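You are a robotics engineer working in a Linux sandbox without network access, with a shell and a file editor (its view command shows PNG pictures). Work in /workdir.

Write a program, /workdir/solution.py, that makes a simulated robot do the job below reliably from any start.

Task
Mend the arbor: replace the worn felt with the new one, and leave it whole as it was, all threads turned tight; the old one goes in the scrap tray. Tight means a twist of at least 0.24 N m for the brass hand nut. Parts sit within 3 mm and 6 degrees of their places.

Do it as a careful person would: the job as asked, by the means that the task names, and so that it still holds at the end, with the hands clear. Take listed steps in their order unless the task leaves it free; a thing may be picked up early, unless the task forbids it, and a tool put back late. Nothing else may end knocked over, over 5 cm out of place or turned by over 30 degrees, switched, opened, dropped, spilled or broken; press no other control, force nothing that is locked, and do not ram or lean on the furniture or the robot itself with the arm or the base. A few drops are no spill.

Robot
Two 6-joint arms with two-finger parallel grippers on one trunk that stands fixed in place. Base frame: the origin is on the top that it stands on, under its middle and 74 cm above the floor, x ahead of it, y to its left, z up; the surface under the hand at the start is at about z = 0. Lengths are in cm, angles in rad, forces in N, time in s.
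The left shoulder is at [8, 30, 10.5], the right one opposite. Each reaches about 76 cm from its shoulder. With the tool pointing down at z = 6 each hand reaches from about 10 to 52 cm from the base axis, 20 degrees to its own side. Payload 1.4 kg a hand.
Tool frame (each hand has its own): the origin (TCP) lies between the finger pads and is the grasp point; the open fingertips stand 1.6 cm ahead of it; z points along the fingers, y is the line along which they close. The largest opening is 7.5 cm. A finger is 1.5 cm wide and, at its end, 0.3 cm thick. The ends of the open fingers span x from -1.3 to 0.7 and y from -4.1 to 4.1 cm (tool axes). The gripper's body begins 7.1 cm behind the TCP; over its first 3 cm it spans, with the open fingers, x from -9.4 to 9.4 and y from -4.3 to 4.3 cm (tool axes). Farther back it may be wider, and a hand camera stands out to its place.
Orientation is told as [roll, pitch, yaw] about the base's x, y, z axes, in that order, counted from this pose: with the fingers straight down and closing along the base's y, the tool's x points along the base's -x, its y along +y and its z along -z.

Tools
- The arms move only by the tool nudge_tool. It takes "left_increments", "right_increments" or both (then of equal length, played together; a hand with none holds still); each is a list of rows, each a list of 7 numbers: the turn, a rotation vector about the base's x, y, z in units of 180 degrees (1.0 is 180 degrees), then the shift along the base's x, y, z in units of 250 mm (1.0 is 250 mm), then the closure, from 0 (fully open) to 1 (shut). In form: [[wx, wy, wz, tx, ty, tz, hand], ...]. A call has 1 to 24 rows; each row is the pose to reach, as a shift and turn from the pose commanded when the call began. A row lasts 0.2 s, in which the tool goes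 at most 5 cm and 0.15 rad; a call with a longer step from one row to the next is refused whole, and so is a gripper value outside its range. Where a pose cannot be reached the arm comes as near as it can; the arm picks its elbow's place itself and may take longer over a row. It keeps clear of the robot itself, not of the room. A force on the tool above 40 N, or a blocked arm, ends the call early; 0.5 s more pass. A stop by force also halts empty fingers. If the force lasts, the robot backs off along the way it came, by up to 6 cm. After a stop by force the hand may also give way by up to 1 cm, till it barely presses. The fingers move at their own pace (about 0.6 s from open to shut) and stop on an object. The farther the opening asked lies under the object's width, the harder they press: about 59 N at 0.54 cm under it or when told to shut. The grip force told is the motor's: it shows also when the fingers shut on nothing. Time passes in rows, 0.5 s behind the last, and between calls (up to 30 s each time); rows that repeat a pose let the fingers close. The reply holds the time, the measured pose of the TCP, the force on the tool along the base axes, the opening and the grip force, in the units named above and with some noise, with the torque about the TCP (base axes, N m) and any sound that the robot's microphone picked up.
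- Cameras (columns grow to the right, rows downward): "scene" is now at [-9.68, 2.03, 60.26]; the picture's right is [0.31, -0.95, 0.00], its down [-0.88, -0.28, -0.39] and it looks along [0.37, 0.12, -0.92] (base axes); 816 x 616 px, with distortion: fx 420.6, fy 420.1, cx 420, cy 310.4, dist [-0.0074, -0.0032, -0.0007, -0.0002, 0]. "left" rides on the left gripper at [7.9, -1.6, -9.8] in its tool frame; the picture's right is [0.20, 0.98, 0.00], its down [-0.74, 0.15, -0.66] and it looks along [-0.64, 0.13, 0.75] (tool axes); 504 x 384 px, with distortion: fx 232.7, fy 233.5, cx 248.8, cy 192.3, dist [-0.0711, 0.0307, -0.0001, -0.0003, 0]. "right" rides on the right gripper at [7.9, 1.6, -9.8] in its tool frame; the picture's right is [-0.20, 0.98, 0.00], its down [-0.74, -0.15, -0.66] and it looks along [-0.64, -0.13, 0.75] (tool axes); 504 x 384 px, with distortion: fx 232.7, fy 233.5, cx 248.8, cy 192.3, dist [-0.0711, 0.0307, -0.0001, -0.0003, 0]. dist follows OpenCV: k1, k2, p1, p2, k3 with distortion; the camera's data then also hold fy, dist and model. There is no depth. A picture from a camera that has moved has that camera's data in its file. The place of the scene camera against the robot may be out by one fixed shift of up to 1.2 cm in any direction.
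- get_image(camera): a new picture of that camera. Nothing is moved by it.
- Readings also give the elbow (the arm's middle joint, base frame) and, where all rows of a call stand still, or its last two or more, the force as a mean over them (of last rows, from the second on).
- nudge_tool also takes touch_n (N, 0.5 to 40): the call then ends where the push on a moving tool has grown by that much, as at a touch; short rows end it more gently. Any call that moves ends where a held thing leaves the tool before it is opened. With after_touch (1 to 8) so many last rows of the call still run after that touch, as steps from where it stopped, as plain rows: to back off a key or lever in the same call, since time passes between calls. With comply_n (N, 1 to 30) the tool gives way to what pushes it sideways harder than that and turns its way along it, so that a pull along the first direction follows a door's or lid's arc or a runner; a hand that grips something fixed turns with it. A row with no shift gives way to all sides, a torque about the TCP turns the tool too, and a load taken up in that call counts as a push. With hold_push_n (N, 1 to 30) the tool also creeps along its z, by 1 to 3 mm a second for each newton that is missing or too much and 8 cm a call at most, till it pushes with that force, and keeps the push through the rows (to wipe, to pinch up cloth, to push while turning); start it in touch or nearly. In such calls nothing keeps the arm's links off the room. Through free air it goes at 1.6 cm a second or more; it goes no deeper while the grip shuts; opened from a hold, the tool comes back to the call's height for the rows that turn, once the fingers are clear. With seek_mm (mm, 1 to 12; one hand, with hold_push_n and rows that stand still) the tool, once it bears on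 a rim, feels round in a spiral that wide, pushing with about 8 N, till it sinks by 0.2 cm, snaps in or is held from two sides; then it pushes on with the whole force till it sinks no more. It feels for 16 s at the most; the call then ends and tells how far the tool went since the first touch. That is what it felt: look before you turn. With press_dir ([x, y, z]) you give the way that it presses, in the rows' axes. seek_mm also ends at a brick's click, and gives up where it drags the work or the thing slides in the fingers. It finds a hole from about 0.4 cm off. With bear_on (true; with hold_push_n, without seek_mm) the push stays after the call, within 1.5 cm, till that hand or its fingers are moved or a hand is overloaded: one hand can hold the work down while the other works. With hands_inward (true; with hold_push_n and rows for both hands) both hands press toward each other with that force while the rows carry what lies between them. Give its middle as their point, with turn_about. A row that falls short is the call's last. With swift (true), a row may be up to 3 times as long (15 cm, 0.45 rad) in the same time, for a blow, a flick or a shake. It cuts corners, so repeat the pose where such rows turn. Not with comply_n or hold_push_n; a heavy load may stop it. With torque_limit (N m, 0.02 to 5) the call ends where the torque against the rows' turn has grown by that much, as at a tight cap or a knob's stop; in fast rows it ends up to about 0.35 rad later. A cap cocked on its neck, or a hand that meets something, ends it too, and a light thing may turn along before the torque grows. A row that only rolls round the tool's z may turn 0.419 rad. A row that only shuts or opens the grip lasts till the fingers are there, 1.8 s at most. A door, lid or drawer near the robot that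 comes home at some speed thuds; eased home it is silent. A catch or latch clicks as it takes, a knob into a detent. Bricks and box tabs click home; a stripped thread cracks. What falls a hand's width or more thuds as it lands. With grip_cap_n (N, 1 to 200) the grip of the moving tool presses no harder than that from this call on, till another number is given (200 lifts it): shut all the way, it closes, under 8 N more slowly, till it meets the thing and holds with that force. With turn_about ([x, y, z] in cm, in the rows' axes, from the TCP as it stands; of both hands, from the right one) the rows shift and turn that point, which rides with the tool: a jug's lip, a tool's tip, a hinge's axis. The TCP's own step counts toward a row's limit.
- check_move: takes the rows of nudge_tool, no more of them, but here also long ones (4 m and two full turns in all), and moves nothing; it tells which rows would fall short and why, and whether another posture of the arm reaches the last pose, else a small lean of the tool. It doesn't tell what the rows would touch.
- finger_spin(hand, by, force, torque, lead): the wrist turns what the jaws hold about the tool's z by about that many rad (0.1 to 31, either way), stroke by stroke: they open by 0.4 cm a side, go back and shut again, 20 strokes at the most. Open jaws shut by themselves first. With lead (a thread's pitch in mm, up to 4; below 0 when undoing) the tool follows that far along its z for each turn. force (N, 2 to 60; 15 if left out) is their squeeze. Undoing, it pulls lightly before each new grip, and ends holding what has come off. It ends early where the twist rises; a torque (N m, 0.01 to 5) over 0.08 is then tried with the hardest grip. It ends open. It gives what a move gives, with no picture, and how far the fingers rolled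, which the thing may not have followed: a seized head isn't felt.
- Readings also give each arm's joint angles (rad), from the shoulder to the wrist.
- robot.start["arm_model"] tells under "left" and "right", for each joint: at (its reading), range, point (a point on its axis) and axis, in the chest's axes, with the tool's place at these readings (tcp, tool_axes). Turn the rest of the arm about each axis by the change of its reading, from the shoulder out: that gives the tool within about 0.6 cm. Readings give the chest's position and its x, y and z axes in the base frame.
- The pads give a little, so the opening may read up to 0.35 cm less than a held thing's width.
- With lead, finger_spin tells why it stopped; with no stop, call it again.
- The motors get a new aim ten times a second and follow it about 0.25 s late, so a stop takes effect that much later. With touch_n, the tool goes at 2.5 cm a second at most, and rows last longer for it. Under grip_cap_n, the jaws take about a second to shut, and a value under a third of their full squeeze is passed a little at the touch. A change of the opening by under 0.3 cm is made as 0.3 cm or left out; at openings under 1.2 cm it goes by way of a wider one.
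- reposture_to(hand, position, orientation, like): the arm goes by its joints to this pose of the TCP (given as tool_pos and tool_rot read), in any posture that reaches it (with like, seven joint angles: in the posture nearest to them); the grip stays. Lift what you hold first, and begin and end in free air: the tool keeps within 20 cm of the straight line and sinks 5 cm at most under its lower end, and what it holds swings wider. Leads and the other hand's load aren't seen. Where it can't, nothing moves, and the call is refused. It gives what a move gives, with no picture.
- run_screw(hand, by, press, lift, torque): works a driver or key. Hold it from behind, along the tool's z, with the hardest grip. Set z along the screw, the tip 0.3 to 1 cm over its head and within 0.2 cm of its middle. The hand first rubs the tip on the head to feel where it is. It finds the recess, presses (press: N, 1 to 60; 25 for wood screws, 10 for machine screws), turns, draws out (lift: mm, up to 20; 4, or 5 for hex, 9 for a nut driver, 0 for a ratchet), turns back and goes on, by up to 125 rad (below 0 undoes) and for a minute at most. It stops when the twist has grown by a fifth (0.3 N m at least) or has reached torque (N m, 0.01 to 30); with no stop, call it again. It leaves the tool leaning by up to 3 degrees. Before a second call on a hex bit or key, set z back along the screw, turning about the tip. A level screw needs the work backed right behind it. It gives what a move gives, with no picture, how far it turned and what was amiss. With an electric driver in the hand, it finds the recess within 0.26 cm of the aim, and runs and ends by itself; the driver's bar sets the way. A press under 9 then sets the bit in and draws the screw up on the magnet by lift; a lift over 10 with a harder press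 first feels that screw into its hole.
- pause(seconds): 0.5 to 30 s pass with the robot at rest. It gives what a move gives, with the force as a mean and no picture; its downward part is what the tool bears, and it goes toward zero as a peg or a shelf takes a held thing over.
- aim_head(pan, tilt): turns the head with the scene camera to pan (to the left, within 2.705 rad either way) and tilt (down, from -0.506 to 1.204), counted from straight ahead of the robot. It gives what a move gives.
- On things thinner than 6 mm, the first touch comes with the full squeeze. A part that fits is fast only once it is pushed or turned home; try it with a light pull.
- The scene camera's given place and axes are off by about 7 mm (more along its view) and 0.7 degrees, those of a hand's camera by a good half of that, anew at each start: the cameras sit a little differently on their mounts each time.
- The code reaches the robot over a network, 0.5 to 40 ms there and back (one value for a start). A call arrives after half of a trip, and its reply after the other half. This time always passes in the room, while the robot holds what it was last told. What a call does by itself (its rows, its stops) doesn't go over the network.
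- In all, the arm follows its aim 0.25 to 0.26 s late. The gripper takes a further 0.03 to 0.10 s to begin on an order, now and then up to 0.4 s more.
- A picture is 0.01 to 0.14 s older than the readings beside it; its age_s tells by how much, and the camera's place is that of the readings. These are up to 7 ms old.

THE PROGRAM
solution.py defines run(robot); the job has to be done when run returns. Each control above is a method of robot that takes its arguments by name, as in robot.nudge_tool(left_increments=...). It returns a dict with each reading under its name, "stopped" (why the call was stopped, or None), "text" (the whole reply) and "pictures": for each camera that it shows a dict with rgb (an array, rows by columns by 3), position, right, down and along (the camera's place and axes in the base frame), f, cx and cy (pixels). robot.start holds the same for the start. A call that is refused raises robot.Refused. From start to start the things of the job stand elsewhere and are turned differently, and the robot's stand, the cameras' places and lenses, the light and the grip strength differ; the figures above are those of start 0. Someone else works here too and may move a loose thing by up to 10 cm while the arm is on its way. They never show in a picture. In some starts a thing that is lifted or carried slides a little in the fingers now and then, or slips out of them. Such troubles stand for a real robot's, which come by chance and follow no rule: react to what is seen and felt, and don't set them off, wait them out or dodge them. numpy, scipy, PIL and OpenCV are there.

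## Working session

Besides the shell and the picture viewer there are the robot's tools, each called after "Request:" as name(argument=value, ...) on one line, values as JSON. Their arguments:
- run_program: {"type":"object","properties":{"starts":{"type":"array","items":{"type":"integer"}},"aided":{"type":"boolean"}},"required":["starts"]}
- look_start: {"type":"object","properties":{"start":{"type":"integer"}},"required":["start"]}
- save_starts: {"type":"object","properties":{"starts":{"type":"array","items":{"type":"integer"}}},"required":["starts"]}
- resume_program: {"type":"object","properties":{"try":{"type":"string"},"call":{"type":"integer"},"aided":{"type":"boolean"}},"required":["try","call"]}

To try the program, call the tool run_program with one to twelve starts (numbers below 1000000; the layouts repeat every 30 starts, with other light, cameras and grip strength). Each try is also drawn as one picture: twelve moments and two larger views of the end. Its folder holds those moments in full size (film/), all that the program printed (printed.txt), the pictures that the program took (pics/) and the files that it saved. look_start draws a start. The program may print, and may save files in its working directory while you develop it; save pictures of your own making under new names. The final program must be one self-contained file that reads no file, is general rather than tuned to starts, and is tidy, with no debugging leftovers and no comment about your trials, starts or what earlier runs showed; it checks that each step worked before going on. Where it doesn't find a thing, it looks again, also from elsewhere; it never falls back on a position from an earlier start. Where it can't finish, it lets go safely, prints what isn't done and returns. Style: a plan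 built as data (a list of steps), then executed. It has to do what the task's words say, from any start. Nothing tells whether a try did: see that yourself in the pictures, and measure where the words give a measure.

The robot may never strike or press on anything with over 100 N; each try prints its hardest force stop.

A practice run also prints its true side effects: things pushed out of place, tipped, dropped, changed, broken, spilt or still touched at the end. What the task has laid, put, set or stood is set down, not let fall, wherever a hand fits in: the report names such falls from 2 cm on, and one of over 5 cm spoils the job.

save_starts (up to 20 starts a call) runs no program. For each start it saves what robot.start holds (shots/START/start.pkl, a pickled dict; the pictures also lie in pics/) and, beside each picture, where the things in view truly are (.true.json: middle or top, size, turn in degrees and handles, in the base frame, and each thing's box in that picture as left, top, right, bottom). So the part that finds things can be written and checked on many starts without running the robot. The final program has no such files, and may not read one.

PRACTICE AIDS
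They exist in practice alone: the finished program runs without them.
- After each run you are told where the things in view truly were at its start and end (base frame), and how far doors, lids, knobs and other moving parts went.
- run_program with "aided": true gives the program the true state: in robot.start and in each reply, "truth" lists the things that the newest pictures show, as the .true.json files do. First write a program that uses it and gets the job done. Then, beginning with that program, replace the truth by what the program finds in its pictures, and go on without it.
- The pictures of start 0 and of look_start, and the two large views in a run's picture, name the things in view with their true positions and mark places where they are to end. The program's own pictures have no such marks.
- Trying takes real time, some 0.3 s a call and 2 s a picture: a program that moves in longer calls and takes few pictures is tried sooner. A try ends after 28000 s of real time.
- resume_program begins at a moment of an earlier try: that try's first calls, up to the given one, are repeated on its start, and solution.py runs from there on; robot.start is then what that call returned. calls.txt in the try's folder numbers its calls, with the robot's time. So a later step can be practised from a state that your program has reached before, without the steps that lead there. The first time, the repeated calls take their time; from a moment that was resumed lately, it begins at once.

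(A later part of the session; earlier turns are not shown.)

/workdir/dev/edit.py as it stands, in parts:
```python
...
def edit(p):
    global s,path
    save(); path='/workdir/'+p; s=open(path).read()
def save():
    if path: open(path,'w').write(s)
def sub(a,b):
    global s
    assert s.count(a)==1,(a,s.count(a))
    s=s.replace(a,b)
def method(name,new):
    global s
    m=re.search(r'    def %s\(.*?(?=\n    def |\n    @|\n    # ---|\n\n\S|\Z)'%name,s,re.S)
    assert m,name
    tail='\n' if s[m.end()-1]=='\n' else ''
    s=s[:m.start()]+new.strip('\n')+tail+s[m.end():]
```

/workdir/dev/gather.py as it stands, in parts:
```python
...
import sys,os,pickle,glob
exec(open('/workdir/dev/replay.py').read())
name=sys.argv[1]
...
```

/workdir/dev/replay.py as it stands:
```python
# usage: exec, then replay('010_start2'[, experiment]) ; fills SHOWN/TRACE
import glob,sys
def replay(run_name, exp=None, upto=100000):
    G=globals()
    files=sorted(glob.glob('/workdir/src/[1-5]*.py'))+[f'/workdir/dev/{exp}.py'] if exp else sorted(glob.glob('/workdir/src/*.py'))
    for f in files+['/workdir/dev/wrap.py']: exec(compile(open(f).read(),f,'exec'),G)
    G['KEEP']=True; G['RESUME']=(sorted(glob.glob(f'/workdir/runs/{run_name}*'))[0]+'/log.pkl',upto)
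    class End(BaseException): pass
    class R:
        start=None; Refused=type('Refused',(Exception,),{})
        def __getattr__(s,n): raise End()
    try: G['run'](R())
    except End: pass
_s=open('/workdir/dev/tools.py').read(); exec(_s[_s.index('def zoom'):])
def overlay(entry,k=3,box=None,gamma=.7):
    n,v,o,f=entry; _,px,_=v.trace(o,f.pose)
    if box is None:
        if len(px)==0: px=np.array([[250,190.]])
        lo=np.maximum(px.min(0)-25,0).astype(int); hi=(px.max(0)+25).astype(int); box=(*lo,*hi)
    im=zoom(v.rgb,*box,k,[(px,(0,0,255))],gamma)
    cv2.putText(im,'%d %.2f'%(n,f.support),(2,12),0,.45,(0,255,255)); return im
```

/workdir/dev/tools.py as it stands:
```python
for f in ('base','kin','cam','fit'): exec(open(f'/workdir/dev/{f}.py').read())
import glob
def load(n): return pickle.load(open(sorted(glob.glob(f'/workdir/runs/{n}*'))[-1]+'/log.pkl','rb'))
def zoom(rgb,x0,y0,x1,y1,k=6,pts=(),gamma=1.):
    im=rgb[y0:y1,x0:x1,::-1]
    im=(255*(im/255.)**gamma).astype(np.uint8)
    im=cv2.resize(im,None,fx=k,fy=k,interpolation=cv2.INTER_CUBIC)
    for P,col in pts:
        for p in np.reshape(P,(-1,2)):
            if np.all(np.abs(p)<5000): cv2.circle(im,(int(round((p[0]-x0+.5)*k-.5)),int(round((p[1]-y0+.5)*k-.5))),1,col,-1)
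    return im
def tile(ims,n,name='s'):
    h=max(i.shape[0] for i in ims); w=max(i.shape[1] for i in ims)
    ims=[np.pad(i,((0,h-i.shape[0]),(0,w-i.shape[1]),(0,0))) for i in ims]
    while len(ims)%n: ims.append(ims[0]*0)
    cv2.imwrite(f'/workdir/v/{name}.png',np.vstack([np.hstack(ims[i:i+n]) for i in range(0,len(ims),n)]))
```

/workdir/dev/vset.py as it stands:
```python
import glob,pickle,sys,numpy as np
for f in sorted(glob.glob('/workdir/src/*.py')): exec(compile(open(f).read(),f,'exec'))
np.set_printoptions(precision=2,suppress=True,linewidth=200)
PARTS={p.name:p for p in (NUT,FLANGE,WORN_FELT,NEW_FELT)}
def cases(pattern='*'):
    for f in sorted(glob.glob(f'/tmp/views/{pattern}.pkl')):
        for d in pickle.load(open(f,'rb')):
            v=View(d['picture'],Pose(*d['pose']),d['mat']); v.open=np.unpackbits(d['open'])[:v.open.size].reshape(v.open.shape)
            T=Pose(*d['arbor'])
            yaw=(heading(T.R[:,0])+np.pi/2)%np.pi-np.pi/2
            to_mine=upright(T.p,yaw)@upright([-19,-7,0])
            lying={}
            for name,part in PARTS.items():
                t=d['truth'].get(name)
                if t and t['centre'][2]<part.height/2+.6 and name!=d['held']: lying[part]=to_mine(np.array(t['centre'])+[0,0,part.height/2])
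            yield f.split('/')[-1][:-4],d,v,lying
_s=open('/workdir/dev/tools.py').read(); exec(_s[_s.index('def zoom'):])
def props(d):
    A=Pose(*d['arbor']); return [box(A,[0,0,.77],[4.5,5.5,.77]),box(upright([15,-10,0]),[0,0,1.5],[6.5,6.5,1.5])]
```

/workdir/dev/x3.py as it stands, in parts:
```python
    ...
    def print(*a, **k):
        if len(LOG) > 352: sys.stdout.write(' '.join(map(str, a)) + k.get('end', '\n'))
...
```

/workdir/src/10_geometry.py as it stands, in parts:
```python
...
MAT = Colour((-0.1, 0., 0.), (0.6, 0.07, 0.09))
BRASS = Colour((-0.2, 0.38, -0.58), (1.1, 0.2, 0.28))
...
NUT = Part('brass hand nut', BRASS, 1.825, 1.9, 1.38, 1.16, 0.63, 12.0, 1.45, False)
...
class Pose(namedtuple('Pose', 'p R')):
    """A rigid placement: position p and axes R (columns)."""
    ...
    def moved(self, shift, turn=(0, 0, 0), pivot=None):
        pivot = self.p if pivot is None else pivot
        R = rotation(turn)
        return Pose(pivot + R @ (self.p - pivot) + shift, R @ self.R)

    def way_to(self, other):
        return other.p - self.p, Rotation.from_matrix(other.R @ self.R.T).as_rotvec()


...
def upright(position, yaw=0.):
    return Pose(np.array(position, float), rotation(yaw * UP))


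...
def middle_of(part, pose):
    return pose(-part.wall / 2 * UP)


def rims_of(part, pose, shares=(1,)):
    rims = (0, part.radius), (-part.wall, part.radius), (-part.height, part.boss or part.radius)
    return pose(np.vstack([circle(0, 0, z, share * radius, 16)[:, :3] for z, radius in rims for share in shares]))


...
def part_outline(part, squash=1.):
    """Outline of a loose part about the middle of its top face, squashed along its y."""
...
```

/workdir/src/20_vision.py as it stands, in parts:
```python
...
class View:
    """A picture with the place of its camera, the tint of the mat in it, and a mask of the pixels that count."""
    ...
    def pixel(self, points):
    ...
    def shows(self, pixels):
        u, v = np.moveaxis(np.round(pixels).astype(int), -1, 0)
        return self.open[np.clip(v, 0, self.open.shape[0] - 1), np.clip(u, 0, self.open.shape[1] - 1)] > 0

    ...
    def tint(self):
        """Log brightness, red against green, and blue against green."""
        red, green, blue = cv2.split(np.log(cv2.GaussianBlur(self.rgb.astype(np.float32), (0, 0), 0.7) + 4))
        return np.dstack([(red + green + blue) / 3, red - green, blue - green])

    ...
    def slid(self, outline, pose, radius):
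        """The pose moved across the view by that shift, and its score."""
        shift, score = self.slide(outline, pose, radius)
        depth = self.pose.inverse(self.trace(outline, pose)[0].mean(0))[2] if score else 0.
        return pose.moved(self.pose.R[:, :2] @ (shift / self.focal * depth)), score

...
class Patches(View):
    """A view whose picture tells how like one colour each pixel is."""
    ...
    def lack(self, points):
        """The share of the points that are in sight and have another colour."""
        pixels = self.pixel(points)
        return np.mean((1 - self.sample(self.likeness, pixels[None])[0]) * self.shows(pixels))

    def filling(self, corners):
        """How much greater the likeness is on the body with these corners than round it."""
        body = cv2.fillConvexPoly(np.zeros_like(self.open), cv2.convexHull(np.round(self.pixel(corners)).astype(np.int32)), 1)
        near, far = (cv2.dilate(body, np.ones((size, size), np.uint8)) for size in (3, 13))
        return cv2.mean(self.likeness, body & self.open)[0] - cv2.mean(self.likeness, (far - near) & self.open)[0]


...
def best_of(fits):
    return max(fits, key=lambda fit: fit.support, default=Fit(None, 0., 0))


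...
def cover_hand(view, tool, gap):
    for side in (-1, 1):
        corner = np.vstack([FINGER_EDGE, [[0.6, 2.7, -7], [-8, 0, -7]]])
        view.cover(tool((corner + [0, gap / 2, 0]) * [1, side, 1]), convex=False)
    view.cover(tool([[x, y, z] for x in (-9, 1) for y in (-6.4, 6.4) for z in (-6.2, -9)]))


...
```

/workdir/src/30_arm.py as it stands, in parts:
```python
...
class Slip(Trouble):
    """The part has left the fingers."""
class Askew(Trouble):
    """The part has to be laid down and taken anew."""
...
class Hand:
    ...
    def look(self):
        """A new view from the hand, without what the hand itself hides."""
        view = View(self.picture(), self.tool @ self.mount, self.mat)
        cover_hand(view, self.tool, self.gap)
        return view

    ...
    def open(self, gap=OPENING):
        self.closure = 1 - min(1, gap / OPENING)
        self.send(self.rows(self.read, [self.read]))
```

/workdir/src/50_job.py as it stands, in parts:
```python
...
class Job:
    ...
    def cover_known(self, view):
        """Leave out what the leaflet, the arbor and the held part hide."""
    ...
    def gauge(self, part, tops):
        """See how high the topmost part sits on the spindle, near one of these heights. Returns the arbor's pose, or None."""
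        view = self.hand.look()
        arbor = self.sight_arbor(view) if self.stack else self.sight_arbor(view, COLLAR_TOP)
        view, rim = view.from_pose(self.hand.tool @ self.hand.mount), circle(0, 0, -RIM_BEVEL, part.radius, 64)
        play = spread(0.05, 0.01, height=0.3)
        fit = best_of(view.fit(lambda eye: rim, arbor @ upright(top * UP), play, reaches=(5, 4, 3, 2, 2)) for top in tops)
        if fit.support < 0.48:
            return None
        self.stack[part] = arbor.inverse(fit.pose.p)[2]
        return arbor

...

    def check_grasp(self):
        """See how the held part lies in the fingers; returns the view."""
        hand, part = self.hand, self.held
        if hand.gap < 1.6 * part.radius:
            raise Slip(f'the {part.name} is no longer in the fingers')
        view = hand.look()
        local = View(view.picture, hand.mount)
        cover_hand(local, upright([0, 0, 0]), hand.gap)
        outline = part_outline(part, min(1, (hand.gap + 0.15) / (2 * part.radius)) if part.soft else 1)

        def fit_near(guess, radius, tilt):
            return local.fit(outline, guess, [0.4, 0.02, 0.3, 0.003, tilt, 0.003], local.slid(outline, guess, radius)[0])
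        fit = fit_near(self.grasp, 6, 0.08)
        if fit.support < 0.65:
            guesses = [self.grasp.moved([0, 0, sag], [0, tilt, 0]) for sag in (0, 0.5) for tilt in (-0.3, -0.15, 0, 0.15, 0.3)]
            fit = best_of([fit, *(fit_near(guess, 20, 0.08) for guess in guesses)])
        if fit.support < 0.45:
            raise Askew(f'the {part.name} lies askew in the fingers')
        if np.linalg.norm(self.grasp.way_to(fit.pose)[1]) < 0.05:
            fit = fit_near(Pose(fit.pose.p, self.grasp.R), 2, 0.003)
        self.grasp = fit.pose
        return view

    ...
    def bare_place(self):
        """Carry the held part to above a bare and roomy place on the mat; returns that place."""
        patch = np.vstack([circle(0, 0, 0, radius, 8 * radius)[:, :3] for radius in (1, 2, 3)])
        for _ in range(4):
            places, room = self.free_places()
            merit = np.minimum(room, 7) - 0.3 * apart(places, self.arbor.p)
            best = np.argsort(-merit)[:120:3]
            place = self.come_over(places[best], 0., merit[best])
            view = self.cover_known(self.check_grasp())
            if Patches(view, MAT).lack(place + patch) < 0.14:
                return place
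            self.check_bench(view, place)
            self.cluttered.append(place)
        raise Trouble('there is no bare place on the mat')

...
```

View /tmp/o1.png

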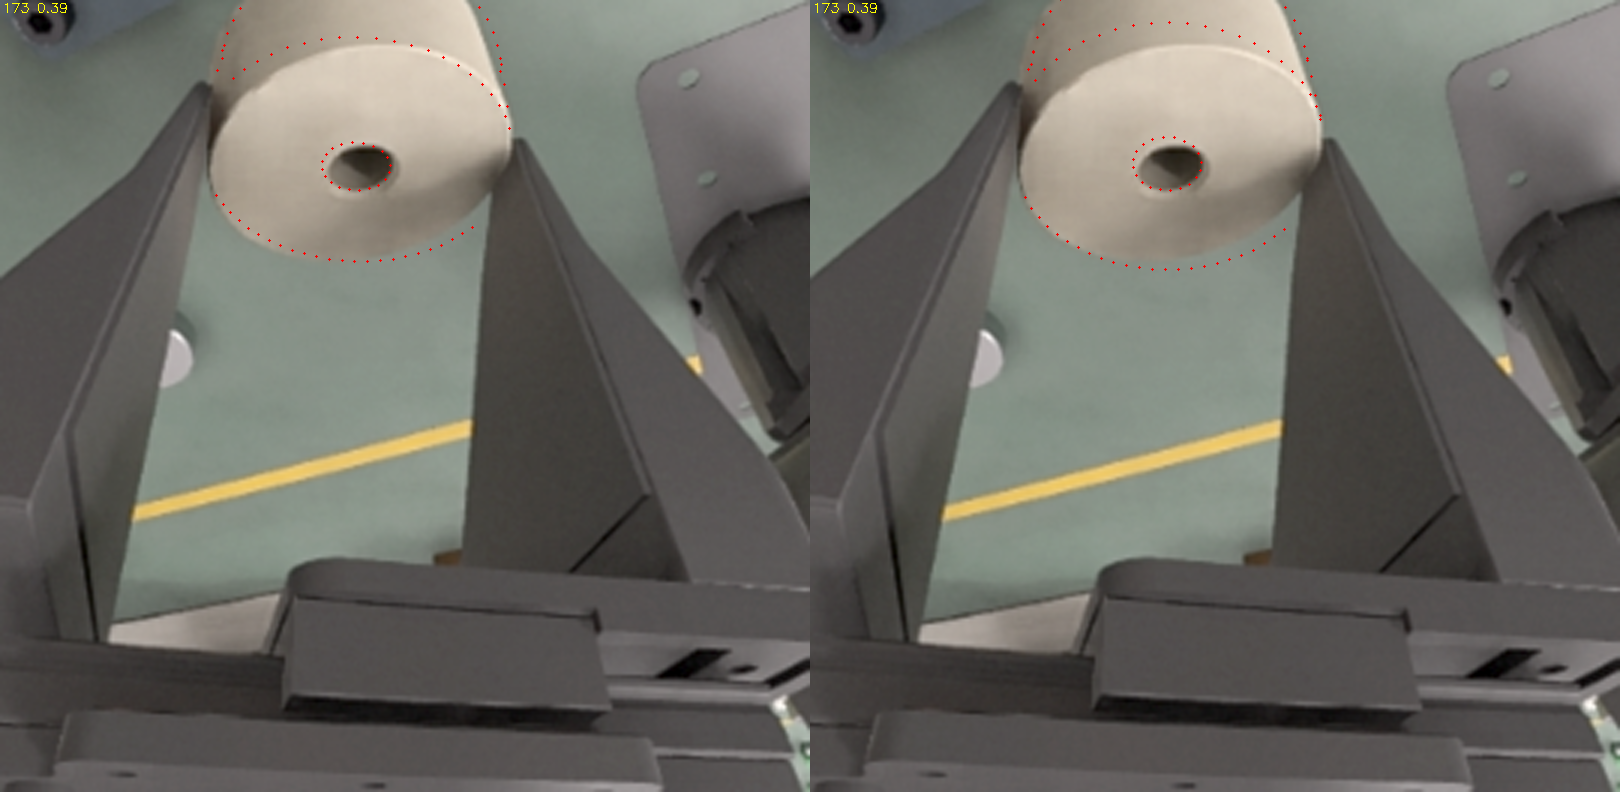

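```bash
cd /workdir; cat > /tmp/e.py <<'E'
exec(open('/workdir/dev/edit.py').read())
edit('src/50_job.py')
method('check_grasp', '''    def fit_grasp(self, view):
        """See how the held part lies in the fingers; returns whether that is plain."""
        hand, part = self.hand, self.held
        if hand.gap < 1.6 * part.radius:
            raise Slip(f'the {part.name} is no longer in the fingers')
        local = View(view.picture, hand.mount)
        cover_hand(local, upright([0, 0, 0]), hand.gap)
        outline = part_outline(part, min(1, (hand.gap + 0.15) / (2 * part.radius)) if part.soft else 1)

        def fit_near(guess, radius, tilt):
            return local.fit(outline, guess, [0.4, 0.02, 0.3, 0.003, tilt, 0.003], local.slid(outline, guess, radius)[0])
        fit = fit_near(self.grasp, 6, 0.08)
        if fit.support < 0.65:
            guesses = [self.grasp.moved([0, 0, sag], [0, tilt, 0]) for sag in (0, 0.5) for tilt in (-0.3, -0.15, 0, 0.15, 0.3)]
            fit = best_of([fit, *(fit_near(guess, 20, 0.08) for guess in guesses)])
        if fit.support < 0.45:
            return False
        if np.linalg.norm(self.grasp.way_to(fit.pose)[1]) < 0.05:
            fit = fit_near(Pose(fit.pose.p, self.grasp.R), 2, 0.003)
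        self.grasp = fit.pose
        return True

    def check_grasp(self):
        """A new view, in which the held part has to show plainly."""
        view = self.hand.look()
        if not self.fit_grasp(view):
            raise Askew(f'the {self.held.name} lies askew in the fingers')
        return view
''')
sub('''            view = self.cover_known(self.check_grasp())
            if Patches(view, MAT).lack(place + patch) < 0.14:''','''            view = self.hand.look()
            self.fit_grasp(view)
            if Patches(self.cover_known(view), MAT).lack(place + patch) < 0.14:''')
save()
E
python3 /tmp/e.py; sed -n '/def fit_grasp/,/getting about/p' src/50_job.py | tail -15; head -40 runs/057_start1032/printed.txt | cut -c1-200; head -40 runs/057_start2009/printed.txt | cut -c1-200
```

```text
        if fit.support < 0.45:
            return False
        if np.linalg.norm(self.grasp.way_to(fit.pose)[1]) < 0.05:
            fit = fit_near(Pose(fit.pose.p, self.grasp.R), 2, 0.003)
        self.grasp = fit.pose
        return True

    def check_grasp(self):
        """A new view, in which the held part has to show plainly."""
        view = self.hand.look()
        if not self.fit_grasp(view):
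            raise Askew(f'the {self.held.name} lies askew in the fingers')
        return view

    # ------------------------------------------------------------ getting about
unscrew the nut and lay it aside: the part slipped out of the fingers
screw the nut down: the part slipped out of the fingers
screw the nut down: the brass hand nut is not where it should be
screw the nut down: the brass hand nut is not where it should be
screw the nut down: the brass hand nut lies slanted in the fingers
screw the nut down: the brass hand nut lies slanted in the fingers
screw the nut down: the brass hand nut is not where it should be
screw the nut down: the brass hand nut is not where it should be
screw the nut down: the brass hand nut is not where it should be
screw the nut down: the brass hand nut is not where it should be
screw the nut down: the brass hand nut is not where it should be
screw the nut down: the brass hand nut is not where it should be
screw the nut down: the brass hand nut is not where it should be
screw the nut down: the brass hand nut is not where it should be
screw the nut down: the brass hand nut is not where it should be
screw the nut down: the brass hand nut is not where it should be
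Not done: screw the nut down; tighten the nut; take the hand away
calls 376 real 986 cpu 79 troubles ['TROUBLE in set_down the part slipped out of the fingers []', 'TROUBLE in travel the part slipped out of the fingers []', 'TROUBLE in pick_up the brass hand nut is 
unscrew the nut and lay it aside: the part slipped out of the fingers
unscrew the nut and lay it aside: the hand cannot get down there
unscrew the nut and lay it aside: the hand cannot get down there
unscrew the nut and lay it aside: the hand cannot get down there
unscrew the nut and lay it aside: the hand cannot get down there
unscrew the nut and lay it aside: the hand cannot get down there
unscrew the nut and lay it aside: the hand cannot get down there
unscrew the nut and lay it aside: the hand cannot get down there
unscrew the nut and lay it aside: the hand cannot get down there
unscrew the nut and lay it aside: the hand cannot get down there
unscrew the nut and lay it aside: the hand cannot get down there
unscrew the nut and lay it aside: the brass hand nut is not where it should be
unscrew the nut and lay it aside: there is no clear way
unscrew the nut and lay it aside: there is no clear way
unscrew the nut and lay it aside: there is no clear way
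Not done: unscrew the nut and lay it aside; take off the flange and lay it aside; put the worn felt in the scrap tray; put the new felt on the spindle; put the flange back; screw the nut down; tighten
calls 214 real 1325 cpu 365 troubles ['TROUBLE in come_above the part slipped out of the fingers []', 'TROUBLE in come_above the hand cannot get down there []', 'TROUBLE in come_above the hand cannot 
```

```bash
cd /workdir; grep -n "TROUBLE" runs/057_start1032/trace.txt | head -3 | cut -c1-200; n=$(grep -n "TROUBLE" runs/057_start1032/trace.txt | head -1 | cut -d: -f1); sed -n "$((n-3)),$((n+75))p" runs/057_start1032/trace.txt | cut -c1-190
```

```text
163:  TROUBLE in set_down the part slipped out of the fingers []
394:   TROUBLE in travel the part slipped out of the fingers []
426:  TROUBLE in pick_up the brass hand nut is not where it should be [(0.4, 118), (0.42, 117), (0.41, 136)]
 grasp [-0.11  0.01  0.09] tilt[ 0.6 -0. ] [(0.97, 75), (0.96, 75)]
set_down [20. 20.  0.]
  #90 t190 n4 d [-0.09  0.17 -4.67] w-0.00 -> [19.81 20.14  3.54] yaw-0.141 F [0.8, -1.7, 4.5] Mz -0.03 gap 4.63 DROPPED: the held thing left the tool
  TROUBLE in set_down the part slipped out of the fingers []
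recover . brass hand nut
   #91 t192 n1 d [0. 0. 0.] w0.00 -> [19.8  20.07  3.57] yaw-0.141 F [-0.4, 0.4, 4.5] Mz 0.0 gap 4.91
  #92 t192 n1 d [0. 0. 0.] w0.00 -> [19.74 19.95  3.63] yaw-0.139 F [-1.5, 0.0, 5.8] Mz -0.01 gap 7.49
  #93 t194 n4 d [-0.02  0.01  3.91] w0.00 -> [19.62 20.07  6.81] yaw-0.143 F [-0.3, 0.9, -1.0] Mz -0.03 gap 7.51
 #94 pic left [('brass', [20.9, 23.8, 1.0], 0)]
 find brass hand nut [21.22 23.73  1.21] axis[-0.  0.  1.] [(0.76, 111), (0.56, 111), (0.54, 151)] 40
pick_up brass hand nut
  #95 t195 n1 d [0. 0. 0.] w0.00 -> [19.73 20.18  6.83] yaw-0.141 F [0.3, 0.6, 0.1] Mz 0.0 gap 5.29
 come_to_pick brass hand nut
  come_above array . array
    #97 t198 n4 d [1.19 3.65 0.7 ] w0.33 -> [20.99 23.81  7.65] yaw0.182 F [1.3, -1.1, 0.2] Mz -0.01 gap 5.29
  come_above = .
 come_to_pick = ([21.07 23.71  2.05  0.51  0.  ],1.45)
   #98 pic left
   find brass hand nut [21.21 23.76  1.21] axis[-0. -0.  1.] [(0.78, 120), (0.57, 131), (0.55, 164)] 20
   #99 t202 n14 d [-0.05  0.07 -3.62] w0.01 -> [20.88 23.88  4.03] yaw0.190 F [0.4, -0.3, 0.3] Mz 0.01 gap 5.29
   #100 pic left
   find brass hand nut [21.16 23.71  1.23] axis[-0.  0.  1.] [(0.94, 117), (0.43, 161)] 2
  #101 t203 n4 d [ 0.01 -0.08 -1.95] w-0.00 -> [20.94 23.86  2.18] yaw0.189 F [1.4, -0.5, 0.2] Mz 0.04 gap 5.29
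  #102 pic left
  find brass hand nut [21.21 23.72  1.22] axis[-0. -0.  1.] [(0.82, 116), (0.57, 160), (0.54, 143)] 20
  #103 t204 n1 d [-0.03 -0.03 -0.11] w-0.00 -> [20.9  23.81  2.  ] yaw0.185 F [-0.8, 1.6, -1.5] Mz -0.07 gap 5.29
   #104 t206 n1 d [0. 0. 0.] w0.00 -> [20.91 23.82  1.99] yaw0.182 F [-0.2, 0.5, 0.3] Mz 0.01 gap 3.49
  #105 t207 n6 d [-0.03  0.01  5.66] w0.00 -> [20.76 23.84  7.36] yaw0.179 F [-0.6, 0.8, -2.8] Mz -0.03 gap 3.49
   #106 pic left [('brass', [20.8, 23.8, 6.3], 0)]
  grasp [-0.11  0.    0.07] tilt[0.2 0. ] [(0.91, 75), (0.89, 75)]
come_over array 0.00 array
 come_above array . array
   #108 t210 n4 d [-0.91 -3.69  0.14] w-0.33 -> [19.89 20.24  7.62] yaw-0.141 F [-2.0, 2.5, -3.5] Mz 0.05 gap 3.49
 come_above = .
come_over = [20. 20.  0.]
  #109 pic left [('brass', [20.0, 20.2, 6.5], 0)]
 grasp [-0.15  0.    0.12] tilt[0.3 0. ] [(0.96, 75), (0.97, 75)]
set_down [20. 20.  0.]
  #110 t212 n4 d [-0.15 -0.1  -4.57] w-0.00 -> [19.8  20.1   3.23] yaw-0.141 F [0.2, 0.6, -0.7] Mz 0.02 gap 3.49
  #111 t213 n5 d [-0.05  0.05 -1.32] w-0.00 -> [19.82 20.04  2.02] yaw-0.145 F [0.1, -1.3, 2.3] Mz 0.0 gap 3.49
   #112 t214 n1 d [0. 0. 0.] w0.00 -> [19.78 20.03  1.92] yaw-0.145 F [0.1, -0.1, 0.9] Mz 0.01 gap 4.9
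  #113 t215 n4 d [-0.02  0.01  5.71] w0.00 -> [19.64 20.17  7.49] yaw-0.147 F [-1.1, 0.5, -1.2] Mz -0.03 gap 4.9
  #114 pic left [('brass', [19.9, 20.0, 1.0], 0)]
  find brass hand nut [20.05 19.93  1.21] axis[-0. -0.  1.] [(0.82, 120), (0.62, 164), (0.55, 130)] 20
take_off steel flange
  #115 t217 n1 d [0. 0. 0.] w0.00 -> [19.69 20.17  7.57] yaw-0.147 F [0.1, 0.1, -0.2] Mz -0.03 gap 7.51
 travel (19.08,6.81,16.80,0)
   #116 t220 n9 d [ -0.6  -13.06   9.32] w-0.84 -> [19.09  7.09 16.93] yaw-0.979 F [-1.7, 3.7, -3.2] Mz 0.02 gap 7.51
   #117 pic left
   arbor [-0.14  0.01 -0.  ] tilt[ 0.2 -0. ] [(0.85, 147)] tool [19.17  6.87 16.82]
   #118 t223 n15 d [-0.25  0.05 -4.07] w-0.00 -> [18.83  7.06 12.85] yaw-0.988 F [0.1, 0.6, -0.4] Mz 0.03 gap 7.51
   #119 pic left
   arbor [-0.07 -0.01 -0.04] tilt[0.  0.1] [(0.76, 148)] tool [18.92  6.87 12.71]
   #120 t225 n1 d [0. 0. 0.] w0.00 -> [18.87  7.08 12.85] yaw-0.986 F [0.2, 0.0, 0.3] Mz 0.0 gap 4.1
 lift_off
   #121 t227 n6 d [-0.01  0.02  4.04] w0.00 -> [18.86  7.11 16.69] yaw-0.986 F [-0.8, 0.8, -1.6] Mz -0.03 gap 4.1
    #122 pic left [('steel', [19.0, 6.9, 15.3], 0)]
   grasp [-0.09  0.01  0.75] tilt[ 0.4 -0. ] [(0.86, 90), (0.85, 89)]
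come_over array 0.00 array
 come_above array . array
   #124 t230 n9 d [ 9.71 13.22 -9.11] w-0.15 -> [28.44 20.27  7.7 ] yaw-1.138 F [3.2, -2.1, 0.6] Mz 0.06 gap 4.1
 come_above = .
come_over = [29. 20.  0.]
  #125 pic left [('steel', [28.6, 20.0, 6.4], 1)]
 grasp [-0.08  0.01  0.72] tilt[ 0.5 -0. ] [(0.93, 90), (0.91, 88)]
set_down [29. 20.  0.]
  #126 t232 n4 d [ 0.11  0.11 -4.78] w0.00 -> [28.64 20.4   2.93] yaw-1.136 F [0.6, -1.0, 0.9] Mz 0.0 gap 4.1
  #127 t233 n4 d [ 0.02  0.05 -1.17] w-0.00 -> [28.68 20.44  1.86] yaw-1.138 F [4.0, -2.5, 1.4] Mz 0.03 gap 4.1
   #128 t234 n1 d [0. 0. 0.] w0.00 -> [28.63 20.39  1.84] yaw-1.140 F [0.9, -0.7, 0.2] Mz -0.01 gap 5.62
  #129 t236 n4 d [-0.02  0.01  5.86] w-0.00 -> [28.57 20.46  7.52] yaw-1.140 F [0.1, 0.6, -1.1] Mz -0.03 gap 5.62
  #130 pic left [('steel', [28.8, 20.2, 0.6], 0)]
  find steel flange [29.05 20.1   0.59] axis[-0. -0.  1.] [(0.96, 84)] 1
take_off worn felt
  #131 t237 n1 d [0. 0. 0.] w0.00 -> [28.59 20.46  7.53] yaw-1.140 F [0.3, 0.7, -1.0] Mz -0.02 gap 7.51
 travel (19.08,6.81,16.80,0)
   #132 t241 n18 d [ -9.51 -13.36   9.36] w0.16 -> [19.12  7.23 17.06] yaw-0.984 F [-0.8, 1.2, -1.3] Mz -0.04 gap 7.51
   #133 pic left
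   arbor [-0.08 -0.06 -0.03] tilt[0.1 0.1] [(0.78, 147)] tool [19.22  7.01 16.97]
   #134 t245 n17 d [-0.25 -0.13 -6.3 ] w0.00 -> [18.89  6.98 10.68] yaw-0.983 F [-0.1, -0.6, 0.6] Mz 0.0 gap 7.51
```

```bash
cd /workdir; sed -n "392,700p" runs/057_start1032/trace.txt | grep -v "come_above\| n[0-9]* d " | cut -c1-170 | head -120
```

```text
 travel (19.08,6.81,17.10,1.60)
   TROUBLE in travel the part slipped out of the fingers []
recover . brass hand nut
on_spindle brass hand nut
 travel (19.08,6.81,17.10,0)
   #224 pic left [('brass', [27.9, 3.8, 1.0], 180)]
   arbor [-0.07 -0.02 -0.02] tilt[0.1 0. ] [(0.83, 146)] tool [19.15  6.92 17.15]
  gauge -1.00 (0.38, 64) of 6
  #225 pic left
on_spindle = False
 #226 pic left
 find brass hand nut [27.89  3.45  0.69] axis[-0.  0. -1.] [(0.79, 70), (0.75, 110), (0.71, 86)] 20
pick_up brass hand nut
 come_to_pick brass hand nut
 come_to_pick = ([27.74  3.42  1.53  1.12  0.  ],1.45)
   #230 pic left
   find brass hand nut [27.72  3.4   0.98] axis[ 0. -0. -1.] [(0.74, 164), (0.68, 120), (0.6, 130)] 20
   #232 pic left
   find brass hand nut [27.53  3.28  1.07] axis[ 0.01 -0.   -1.  ] [(0.78, 118), (0.75, 163), (0.54, 138)] 20
   #234 pic left
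   find brass hand nut [27.55  3.26  1.03] axis[ 0.01 -0.   -1.  ] [(0.82, 163), (0.75, 118), (0.6, 118)] 20
  #236 pic left
  find brass hand nut None [(0.51, 116), (0.48, 127), (0.47, 117)] 20
  TROUBLE in pick_up the brass hand nut is not where it should be [(0.4, 118), (0.42, 117), (0.41, 136)]
recover . brass hand nut
 #239 pic left
 find brass hand nut [27.61  3.27  1.11] axis[ 0. -0. -1.] [(0.76, 165), (0.74, 120), (0.63, 132)] 40
pick_up brass hand nut
 come_to_pick brass hand nut
 come_to_pick = ([27.66  3.13  1.95 -0.3   0.35],1.45)
   #243 pic left
   find brass hand nut [27.65  3.72  1.09] axis[-0.  0. -1.] [(0.73, 164), (0.69, 120), (0.59, 125)] 20
   #245 pic left
   find brass hand nut [27.63  3.73  1.11] axis[-0.  0. -1.] [(0.69, 163), (0.62, 119), (0.58, 122)] 20
   #247 pic left
   find brass hand nut [27.66  3.77  1.12] axis[ 0. -0. -1.] [(0.72, 163), (0.71, 119), (0.55, 141)] 20
  #249 pic left
  TROUBLE in pick_up the brass hand nut is not where it should be [(0.38, 125), (0.37, 125), (0.43, 107)]
recover . brass hand nut
 #252 pic left
 find brass hand nut [27.62  3.72  1.32] axis[ 0. -0. -1.] [(0.68, 165), (0.67, 121), (0.56, 140)] 20
pick_up brass hand nut
 come_to_pick brass hand nut
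 come_to_pick = ([27.71  4.14  2.06 -0.91 -0.35],1.45)
   #256 pic left
   find brass hand nut [27.95  3.83  1.05] axis[-0.   -0.01 -1.  ] [(0.85, 117), (0.8, 161), (0.58, 117)] 20
   #258 pic left
   find brass hand nut [27.92  3.82  0.95] axis[-0.   -0.01 -1.  ] [(0.8, 117), (0.77, 149), (0.55, 117)] 20
   #260 pic left
   find brass hand nut [27.95  3.82  0.88] axis[-0. -0. -1.] [(0.77, 149), (0.74, 117), (0.56, 117)] 20
  #262 pic left
  find brass hand nut [27.88  3.4   0.69] axis[-0.  0. -1.] [(0.74, 136), (0.58, 117), (0.49, 129)] 20
   #266 pic left [('brass', [27.6, 3.9, 5.8], 179)]
  grasp [ 0.25 -0.02  1.54] tilt[19.4  0. ] [(0.75, 102), (0.7, 99)]
recover . brass hand nut
 come_over array 0.00 array
 come_over = [20. 20.  0.]
   #271 pic left [('brass', [20.1, 19.6, 6.9], 122)]
  grasp [ 0.37 -0.03  1.27] tilt[19.4  0. ] [(0.7, 96), (0.7, 96)]
 set_down [20. 20.  0.]
   #276 pic left [('brass', [19.2, 18.4, 1.0], 180)]
   find brass hand nut [19.17 18.52  0.77] axis[ 0.  0. -1.] [(0.86, 159), (0.83, 115)] 2
pick_up brass hand nut
 come_to_pick brass hand nut
 come_to_pick = ([19.75 19.13  2.    1.52  0.7 ],0.80)
   #280 pic left
   find brass hand nut [19.18 18.49  0.88] axis[ 0.  0. -1.] [(0.9, 111), (0.86, 153)] 2
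   #282 pic left
   find brass hand nut [19.22 18.44  0.94] axis[ 0. -0. -1.] [(0.86, 152), (0.76, 109)] 2
  #284 pic left
  find brass hand nut [19.19 18.41  0.69] axis[-0. -0. -1.] [(0.8, 109), (0.78, 151), (0.55, 125)] 20
   #288 pic left [('brass', [19.2, 18.5, 6.0], 179)]
  grasp [-0.69  0.01  2.02] tilt[-37.  -0.] [(0.76, 123), (0.81, 123)]
recover . brass hand nut
 come_over array 0.00 array
 come_over = [20. 20.  0.]
   #293 pic left [('brass', [19.8, 19.1, 6.7], 101)]
  grasp [-0.78  0.    2.06] tilt[-39.2  -0. ] [(0.75, 128)]
 set_down [20. 20.  0.]
   #298 pic left [('brass', [20.4, 20.4, 1.8], 90)]
   find brass hand nut None [(0.73, 163), (0.69, 118), (0.68, 161)] 20
   TROUBLE in set_down the brass hand nut is not where it should be [(0.56, 117), (0.47, 117), (0.53, 147)]
recover . brass hand nut
 #300 pic left
 find brass hand nut [20.56 20.77  2.09] axis[ 0.16 -0.99 -0.03] [(0.8, 163), (0.69, 163), (0.65, 163)] 58
pick_up brass hand nut
 come_to_pick brass hand nut
 come_to_pick = ([20.55 20.92  2.93 -0.91  0.  ],1.45)
   #304 pic left
   find brass hand nut None [(0.76, 136), (0.76, 136), (0.58, 130)] 20
   TROUBLE in steer the brass hand nut is not where it should be [(0.5, 125), (0.46, 125), (0.36, 108)]
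recover . brass hand nut
 #306 pic left
 find brass hand nut None [(0.66, 131), (0.65, 136), (0.65, 130)] 20
 #307 pic scene
 find brass hand nut None [(0.48, 134), (0.45, 128), (0.36, 130)] 78
 #309 pic left
 find brass hand nut [20.91 20.32  1.84] axis[ 0.2  -0.98 -0.02] [(0.69, 109), (0.63, 109), (0.62, 109)] 20
pick_up brass hand nut
 come_to_pick brass hand nut
 come_to_pick = ([20.88 20.46  2.68 -0.81  0.  ],1.45)
   #313 pic left
   find brass hand nut None [(0.63, 134), (0.63, 131), (0.62, 134)] 20
   TROUBLE in steer the brass hand nut is not where it should be [(0.4, 134), (0.43, 134), (0.56, 133)]
recover . brass hand nut
 #315 pic left
 find brass hand nut None [(0.73, 135), (0.68, 135), (0.66, 136)] 20
 #316 pic scene
 find brass hand nut None [(0.48, 134), (0.46, 129), (0.35, 144)] 98
 #318 pic left
 find brass hand nut [20.95 20.31  1.85] axis[ 0.19 -0.98 -0.04] [(0.71, 108), (0.58, 125), (0.58, 125)] 20
pick_up brass hand nut
 come_to_pick brass hand nut
 come_to_pick = ([20.87 20.73  2.59 -0.81 -0.35],1.45)
   #322 pic left
   find brass hand nut None [(0.75, 117), (0.7, 118), (0.67, 162)] 20
   TROUBLE in steer the brass hand nut is not where it should be [(0.39, 137), (0.45, 139), (0.45, 121)]
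recover . brass hand nut
 #324 pic left
 find brass hand nut None [(0.69, 117), (0.65, 117), (0.63, 156)] 20
```

```bash
cd /workdir; cat > /tmp/o2.py <<'E'
exec(open('/workdir/dev/replay.py').read())
import subprocess
replay('057_start1032',upto=316)
ims=[]
for n in (236,249,298,304,306,313):
    es=[e for e in SHOWN if e[0]==n and type(e[1]) is View]
    e=max(es,key=lambda e:e[3].support)
    v=e[1]; P=Patches(v,BRASS)
    rims=rims_of(NUT,e[3].pose)
    c=v.pixel(middle_of(NUT,e[3].pose)[None])[0].astype(int)
    box=(max(0,c[0]-55),max(0,c[1]-55),max(0,c[0]-55)+110,max(0,c[1]-55)+110)
    print(n,e[3].support,P.filling(rims),P.shows(P.pixel(rims)).mean(),v.mat, v.rgb.mean())
    v.rgb=np.clip(v.rgb,0,255).astype(np.uint8); P.rgb=P.rgb.astype(np.uint8)
    ims.append(np.vstack([overlay(e,3,box,1.),overlay((n,P,e[2],e[3]),3,box,1.)]))
cv2.imwrite('/tmp/o1.png',np.hstack(ims))
E
git stash -q 2>/dev/null; python3 /tmp/o2.py | tail -6
```

```text
screw the nut down: the brass hand nut lies slanted in the fingers
screw the nut down: the brass hand nut is not where it should be
screw the nut down: the brass hand nut is not where it should be
screw the nut down: the brass hand nut is not where it should be
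calls 317 real 51 cpu 52 troubles ['TROUBLE in set_down the part slipped out of the fingers []', 'TROUBLE in travel the part slipped out of the fingers []', 'TROUBLE in pick_up the brass hand nut is not where it should be [(0.4, 118), (0.42, 117), ', 'TROUBLE in pick_up the brass hand nut is not where it should be [(0.38, 125), (0.37, 125),', 'TROUBLE in set_down the brass hand nut is not where it should be [(0.56, 117), (0.47, 117)', 'TROUBLE in steer the brass hand nut is not where it should be [(0.5, 125), (0.46, 125), (0']
236 0.5086206896551724 0.16463802709809205 1.0 [ 4.37 -0.18 -0.18] 56.29380582169182Traceback (most recent call last):
  File "/tmp/o2.py", line 7, in <module>
    e=max(es,key=lambda e:e[3].support)
ValueError: max() iterable argument is empty
```

View /tmp/o1.png

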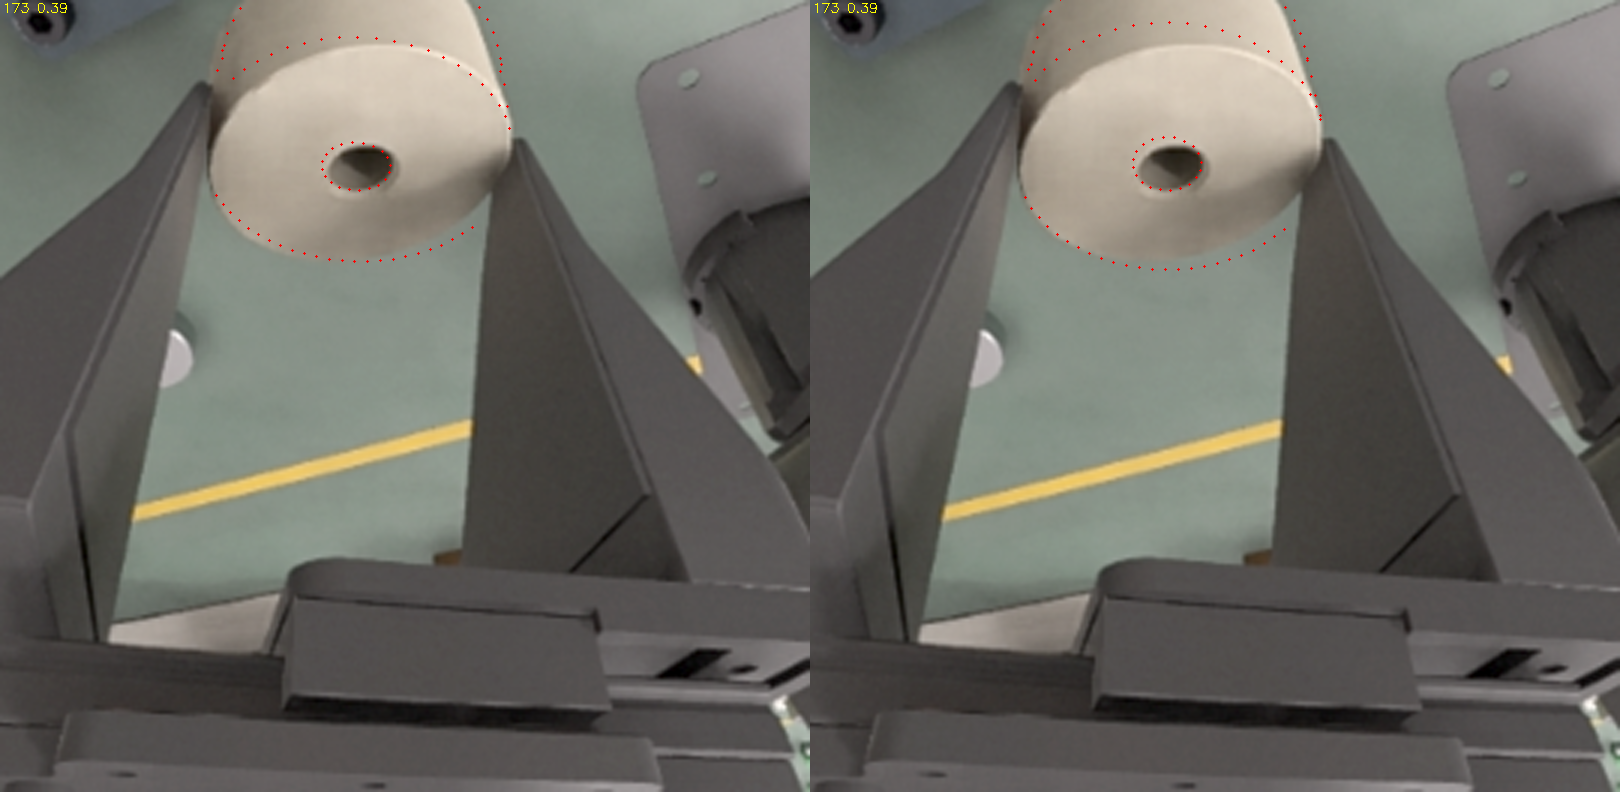

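```bash
cd /workdir; git rev-parse --is-inside-work-tree 2>&1 | head -1; grep -c fit_grasp src/50_job.py
cat > /tmp/o2.py <<'E'
exec(open('/workdir/dev/replay.py').read())
replay('057_start1032',upto=316)
ims=[]
for n in (234,236,298,304,306,313):
    es=[e for e in SHOWN if e[0]==n and type(e[1]) is View]
    e=max(es,key=lambda e:e[3].support)
    v=e[1]; P=Patches(v,BRASS)
    rims=rims_of(NUT,e[3].pose)
    c=v.pixel(middle_of(NUT,e[3].pose)[None])[0].astype(int)
    box=(max(0,c[0]-55),max(0,c[1]-55),max(0,c[0]-55)+110,max(0,c[1]-55)+110)
    body=cv2.fillConvexPoly(np.zeros_like(v.open), cv2.convexHull(np.round(v.pixel(rims)).astype(np.int32)), 1)>0
    print(n,round(e[3].support,2),round(P.filling(rims),2),v.mat, np.percentile(v.tint[body]-v.mat,[20,50,80],axis=0).T.round(2).tolist())
    v.rgb=np.clip(v.rgb,0,255).astype(np.uint8); P.rgb=P.rgb.astype(np.uint8)
    ims.append(cv2.resize(np.vstack([overlay(e,3,box,1.),overlay((n,P,e[2],e[3]),3,box,1.)]),(280,560)))
cv2.imwrite('/tmp/o1.png',np.hstack(ims))
E
python3 /tmp/o2.py | tail -6
```

```text
bash: line 346: git: command not found
3
234 0.82 0.3 [ 4.37 -0.18 -0.18] [[-1.25, -0.81, -0.46], [0.32, 0.46, 0.55], [-1.18, -0.9, -0.53]]
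236 0.51 0.16 [ 4.37 -0.18 -0.18] [[-1.43, -1.05, -0.67], [0.14, 0.47, 0.61], [-1.1, -0.79, -0.17]]
298 0.73 0.33 [ 4.37 -0.18 -0.18] [[-1.04, -0.77, -0.23], [0.28, 0.37, 0.47], [-1.25, -0.92, -0.51]]
304 0.76 0.28 [ 4.37 -0.18 -0.18] [[-0.99, -0.58, -0.2], [0.29, 0.44, 0.51], [-1.24, -0.95, -0.68]]
306 0.66 0.28 [ 4.37 -0.18 -0.18] [[-1.01, -0.57, -0.23], [0.32, 0.44, 0.52], [-1.24, -0.97, -0.73]]
313 0.63 0.29 [ 4.37 -0.18 -0.18] [[-0.99, -0.48, -0.21], [0.32, 0.44, 0.52], [-1.25, -0.96, -0.7]]
```

View /tmp/o1.png

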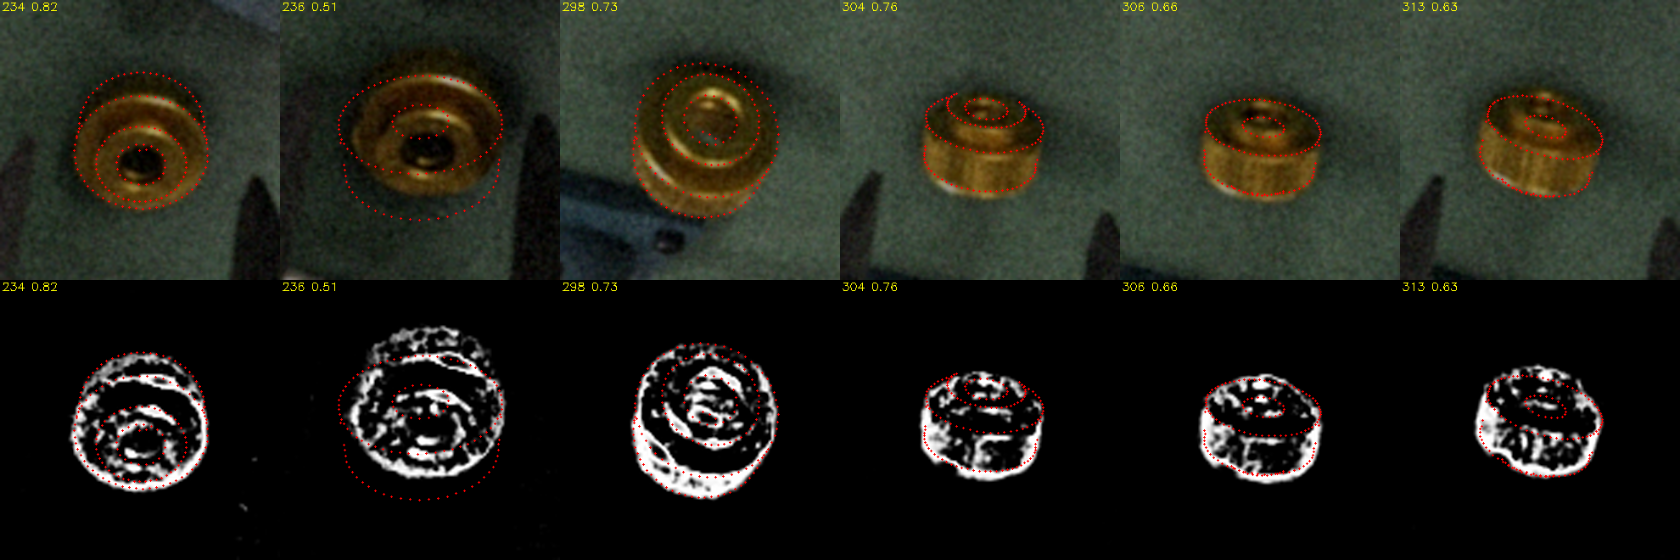

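```bash
cd /workdir; cat /tmp/b3.py | head -60; ls runs | cut -d_ -f1 | uniq -c | tail -20 | tr '\n' ' '
```

```text
exec(open('/workdir/dev/vset.py').read())
import collections,time
S=collections.Counter(); T=[]; k=0
for pat in sys.argv[1:]:
  for run_,d,v,lying in cases(pat):
    for part in PARTS.values():
        t=d['truth'].get(part.name)
        if not t or t['centre'][2]>5 or part.name==d['held']: continue
        if t['tilt']<5 and part is not NUT: continue
        A=Pose(*d['arbor']); c=(upright(A.p,(heading(A.R[:,0])+np.pi/2)%np.pi-np.pi/2)@upright([-19,-7,0]))(t['centre'])
        vis=v.shows(v.pixel(upright(c)(circle(0,0,0,part.radius+.3,16)[:,:3]))).mean()
        if vis<.5: continue
        t0=time.time(); f=find_part(v,part,around(c,2.5),[],props(d),(FLAT,ON_EDGE,LEANING)); T.append(time.time()-t0)
        tt=t['tilt'] if part.boss else min(t['tilt'],180-t['tilt']); cls='%s%d'%(part.name[:2],round(tt/30)*30)
        if f is None: r='miss' if vis>.9 else 'hid'
        else:
            tilt=np.degrees(np.arccos(np.clip(f.R[2,2],-1,1))); r='ok' if abs(tilt-tt)<12 and apart(middle_of(part,f),c)<1.5 else 'WRONG'
        S[cls,r]+=1
        if r in('miss','WRONG') or (60<tt<120 and f and '-v' in sys.argv): print(r,run_,d['n'],d['cam'],part.name,t['tilt'],'vis%.1f'%vis,f and (middle_of(part,f)-c,f.R[:,2]))
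print(sorted(S.items()),np.percentile(T,[50,90,100]))
      8 035      12 036      12 037       1 038      12 039       3 040       1 041       1 042       2 043      12 044       1 045       5 046       3 047       4 048      12 049      12 050       1 051      12 052       8 056      12 057 
```

```bash
cd /workdir; cat dev/vset.py; ls /tmp/*.pkl /workdir/dev/*.pkl /workdir/dev/* 2>/dev/null | head -50; nproc
```

```text
import glob,pickle,sys,numpy as np
for f in sorted(glob.glob('/workdir/src/*.py')): exec(compile(open(f).read(),f,'exec'))
np.set_printoptions(precision=2,suppress=True,linewidth=200)
PARTS={p.name:p for p in (NUT,FLANGE,WORN_FELT,NEW_FELT)}
def cases(pattern='*'):
    for f in sorted(glob.glob(f'/tmp/views/{pattern}.pkl')):
        for d in pickle.load(open(f,'rb')):
            v=View(d['picture'],Pose(*d['pose']),d['mat']); v.open=np.unpackbits(d['open'])[:v.open.size].reshape(v.open.shape)
            T=Pose(*d['arbor'])
            yaw=(heading(T.R[:,0])+np.pi/2)%np.pi-np.pi/2
            to_mine=upright(T.p,yaw)@upright([-19,-7,0])
            lying={}
            for name,part in PARTS.items():
                t=d['truth'].get(name)
                if t and t['centre'][2]<part.height/2+.6 and name!=d['held']: lying[part]=to_mine(np.array(t['centre'])+[0,0,part.height/2])
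            yield f.split('/')[-1][:-4],d,v,lying
_s=open('/workdir/dev/tools.py').read(); exec(_s[_s.index('def zoom'):])
def props(d):
    A=Pose(*d['arbor']); return [box(A,[0,0,.77],[4.5,5.5,.77]),box(upright([15,-10,0]),[0,0,1.5],[6.5,6.5,1.5])]
/tmp/bound.pkl
/tmp/data_015_start2.pkl
/tmp/data_026_start0.pkl
/tmp/data_026_start5.pkl
/tmp/data_026_start6.pkl
/tmp/r1.pkl
/tmp/r2.pkl
/tmp/rows.pkl
/workdir/dev/a1.py
/workdir/dev/a2.py
/workdir/dev/a3.py
/workdir/dev/a4.py
/workdir/dev/a5.py
/workdir/dev/a6.py
/workdir/dev/a7.py
/workdir/dev/a8.py
/workdir/dev/a9.py
/workdir/dev/arborfit.py
/workdir/dev/base.py
/workdir/dev/build.sh
/workdir/dev/cam.py
/workdir/dev/collect.py
/workdir/dev/e1.py
/workdir/dev/e2.py
/workdir/dev/e3.py
/workdir/dev/e4.py
/workdir/dev/e5.py
/workdir/dev/e6.py
/workdir/dev/e7.py
/workdir/dev/e8.py
/workdir/dev/edit.py
/workdir/dev/exp.sh
/workdir/dev/fingerfit.py
/workdir/dev/fingers.pkl
/workdir/dev/fingers.pkl
/workdir/dev/fit.py
/workdir/dev/gather.py
/workdir/dev/geo.py
/workdir/dev/kin.py
/workdir/dev/offs.py
/workdir/dev/replay.py
/workdir/dev/resume.sh
/workdir/dev/sheet.py
/workdir/dev/sweep.pkl
/workdir/dev/sweep.pkl
/workdir/dev/sweep.py
/workdir/dev/t2.py
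/workdir/dev/tight.py
/workdir/dev/tools.py
/workdir/dev/turns.py
2
```

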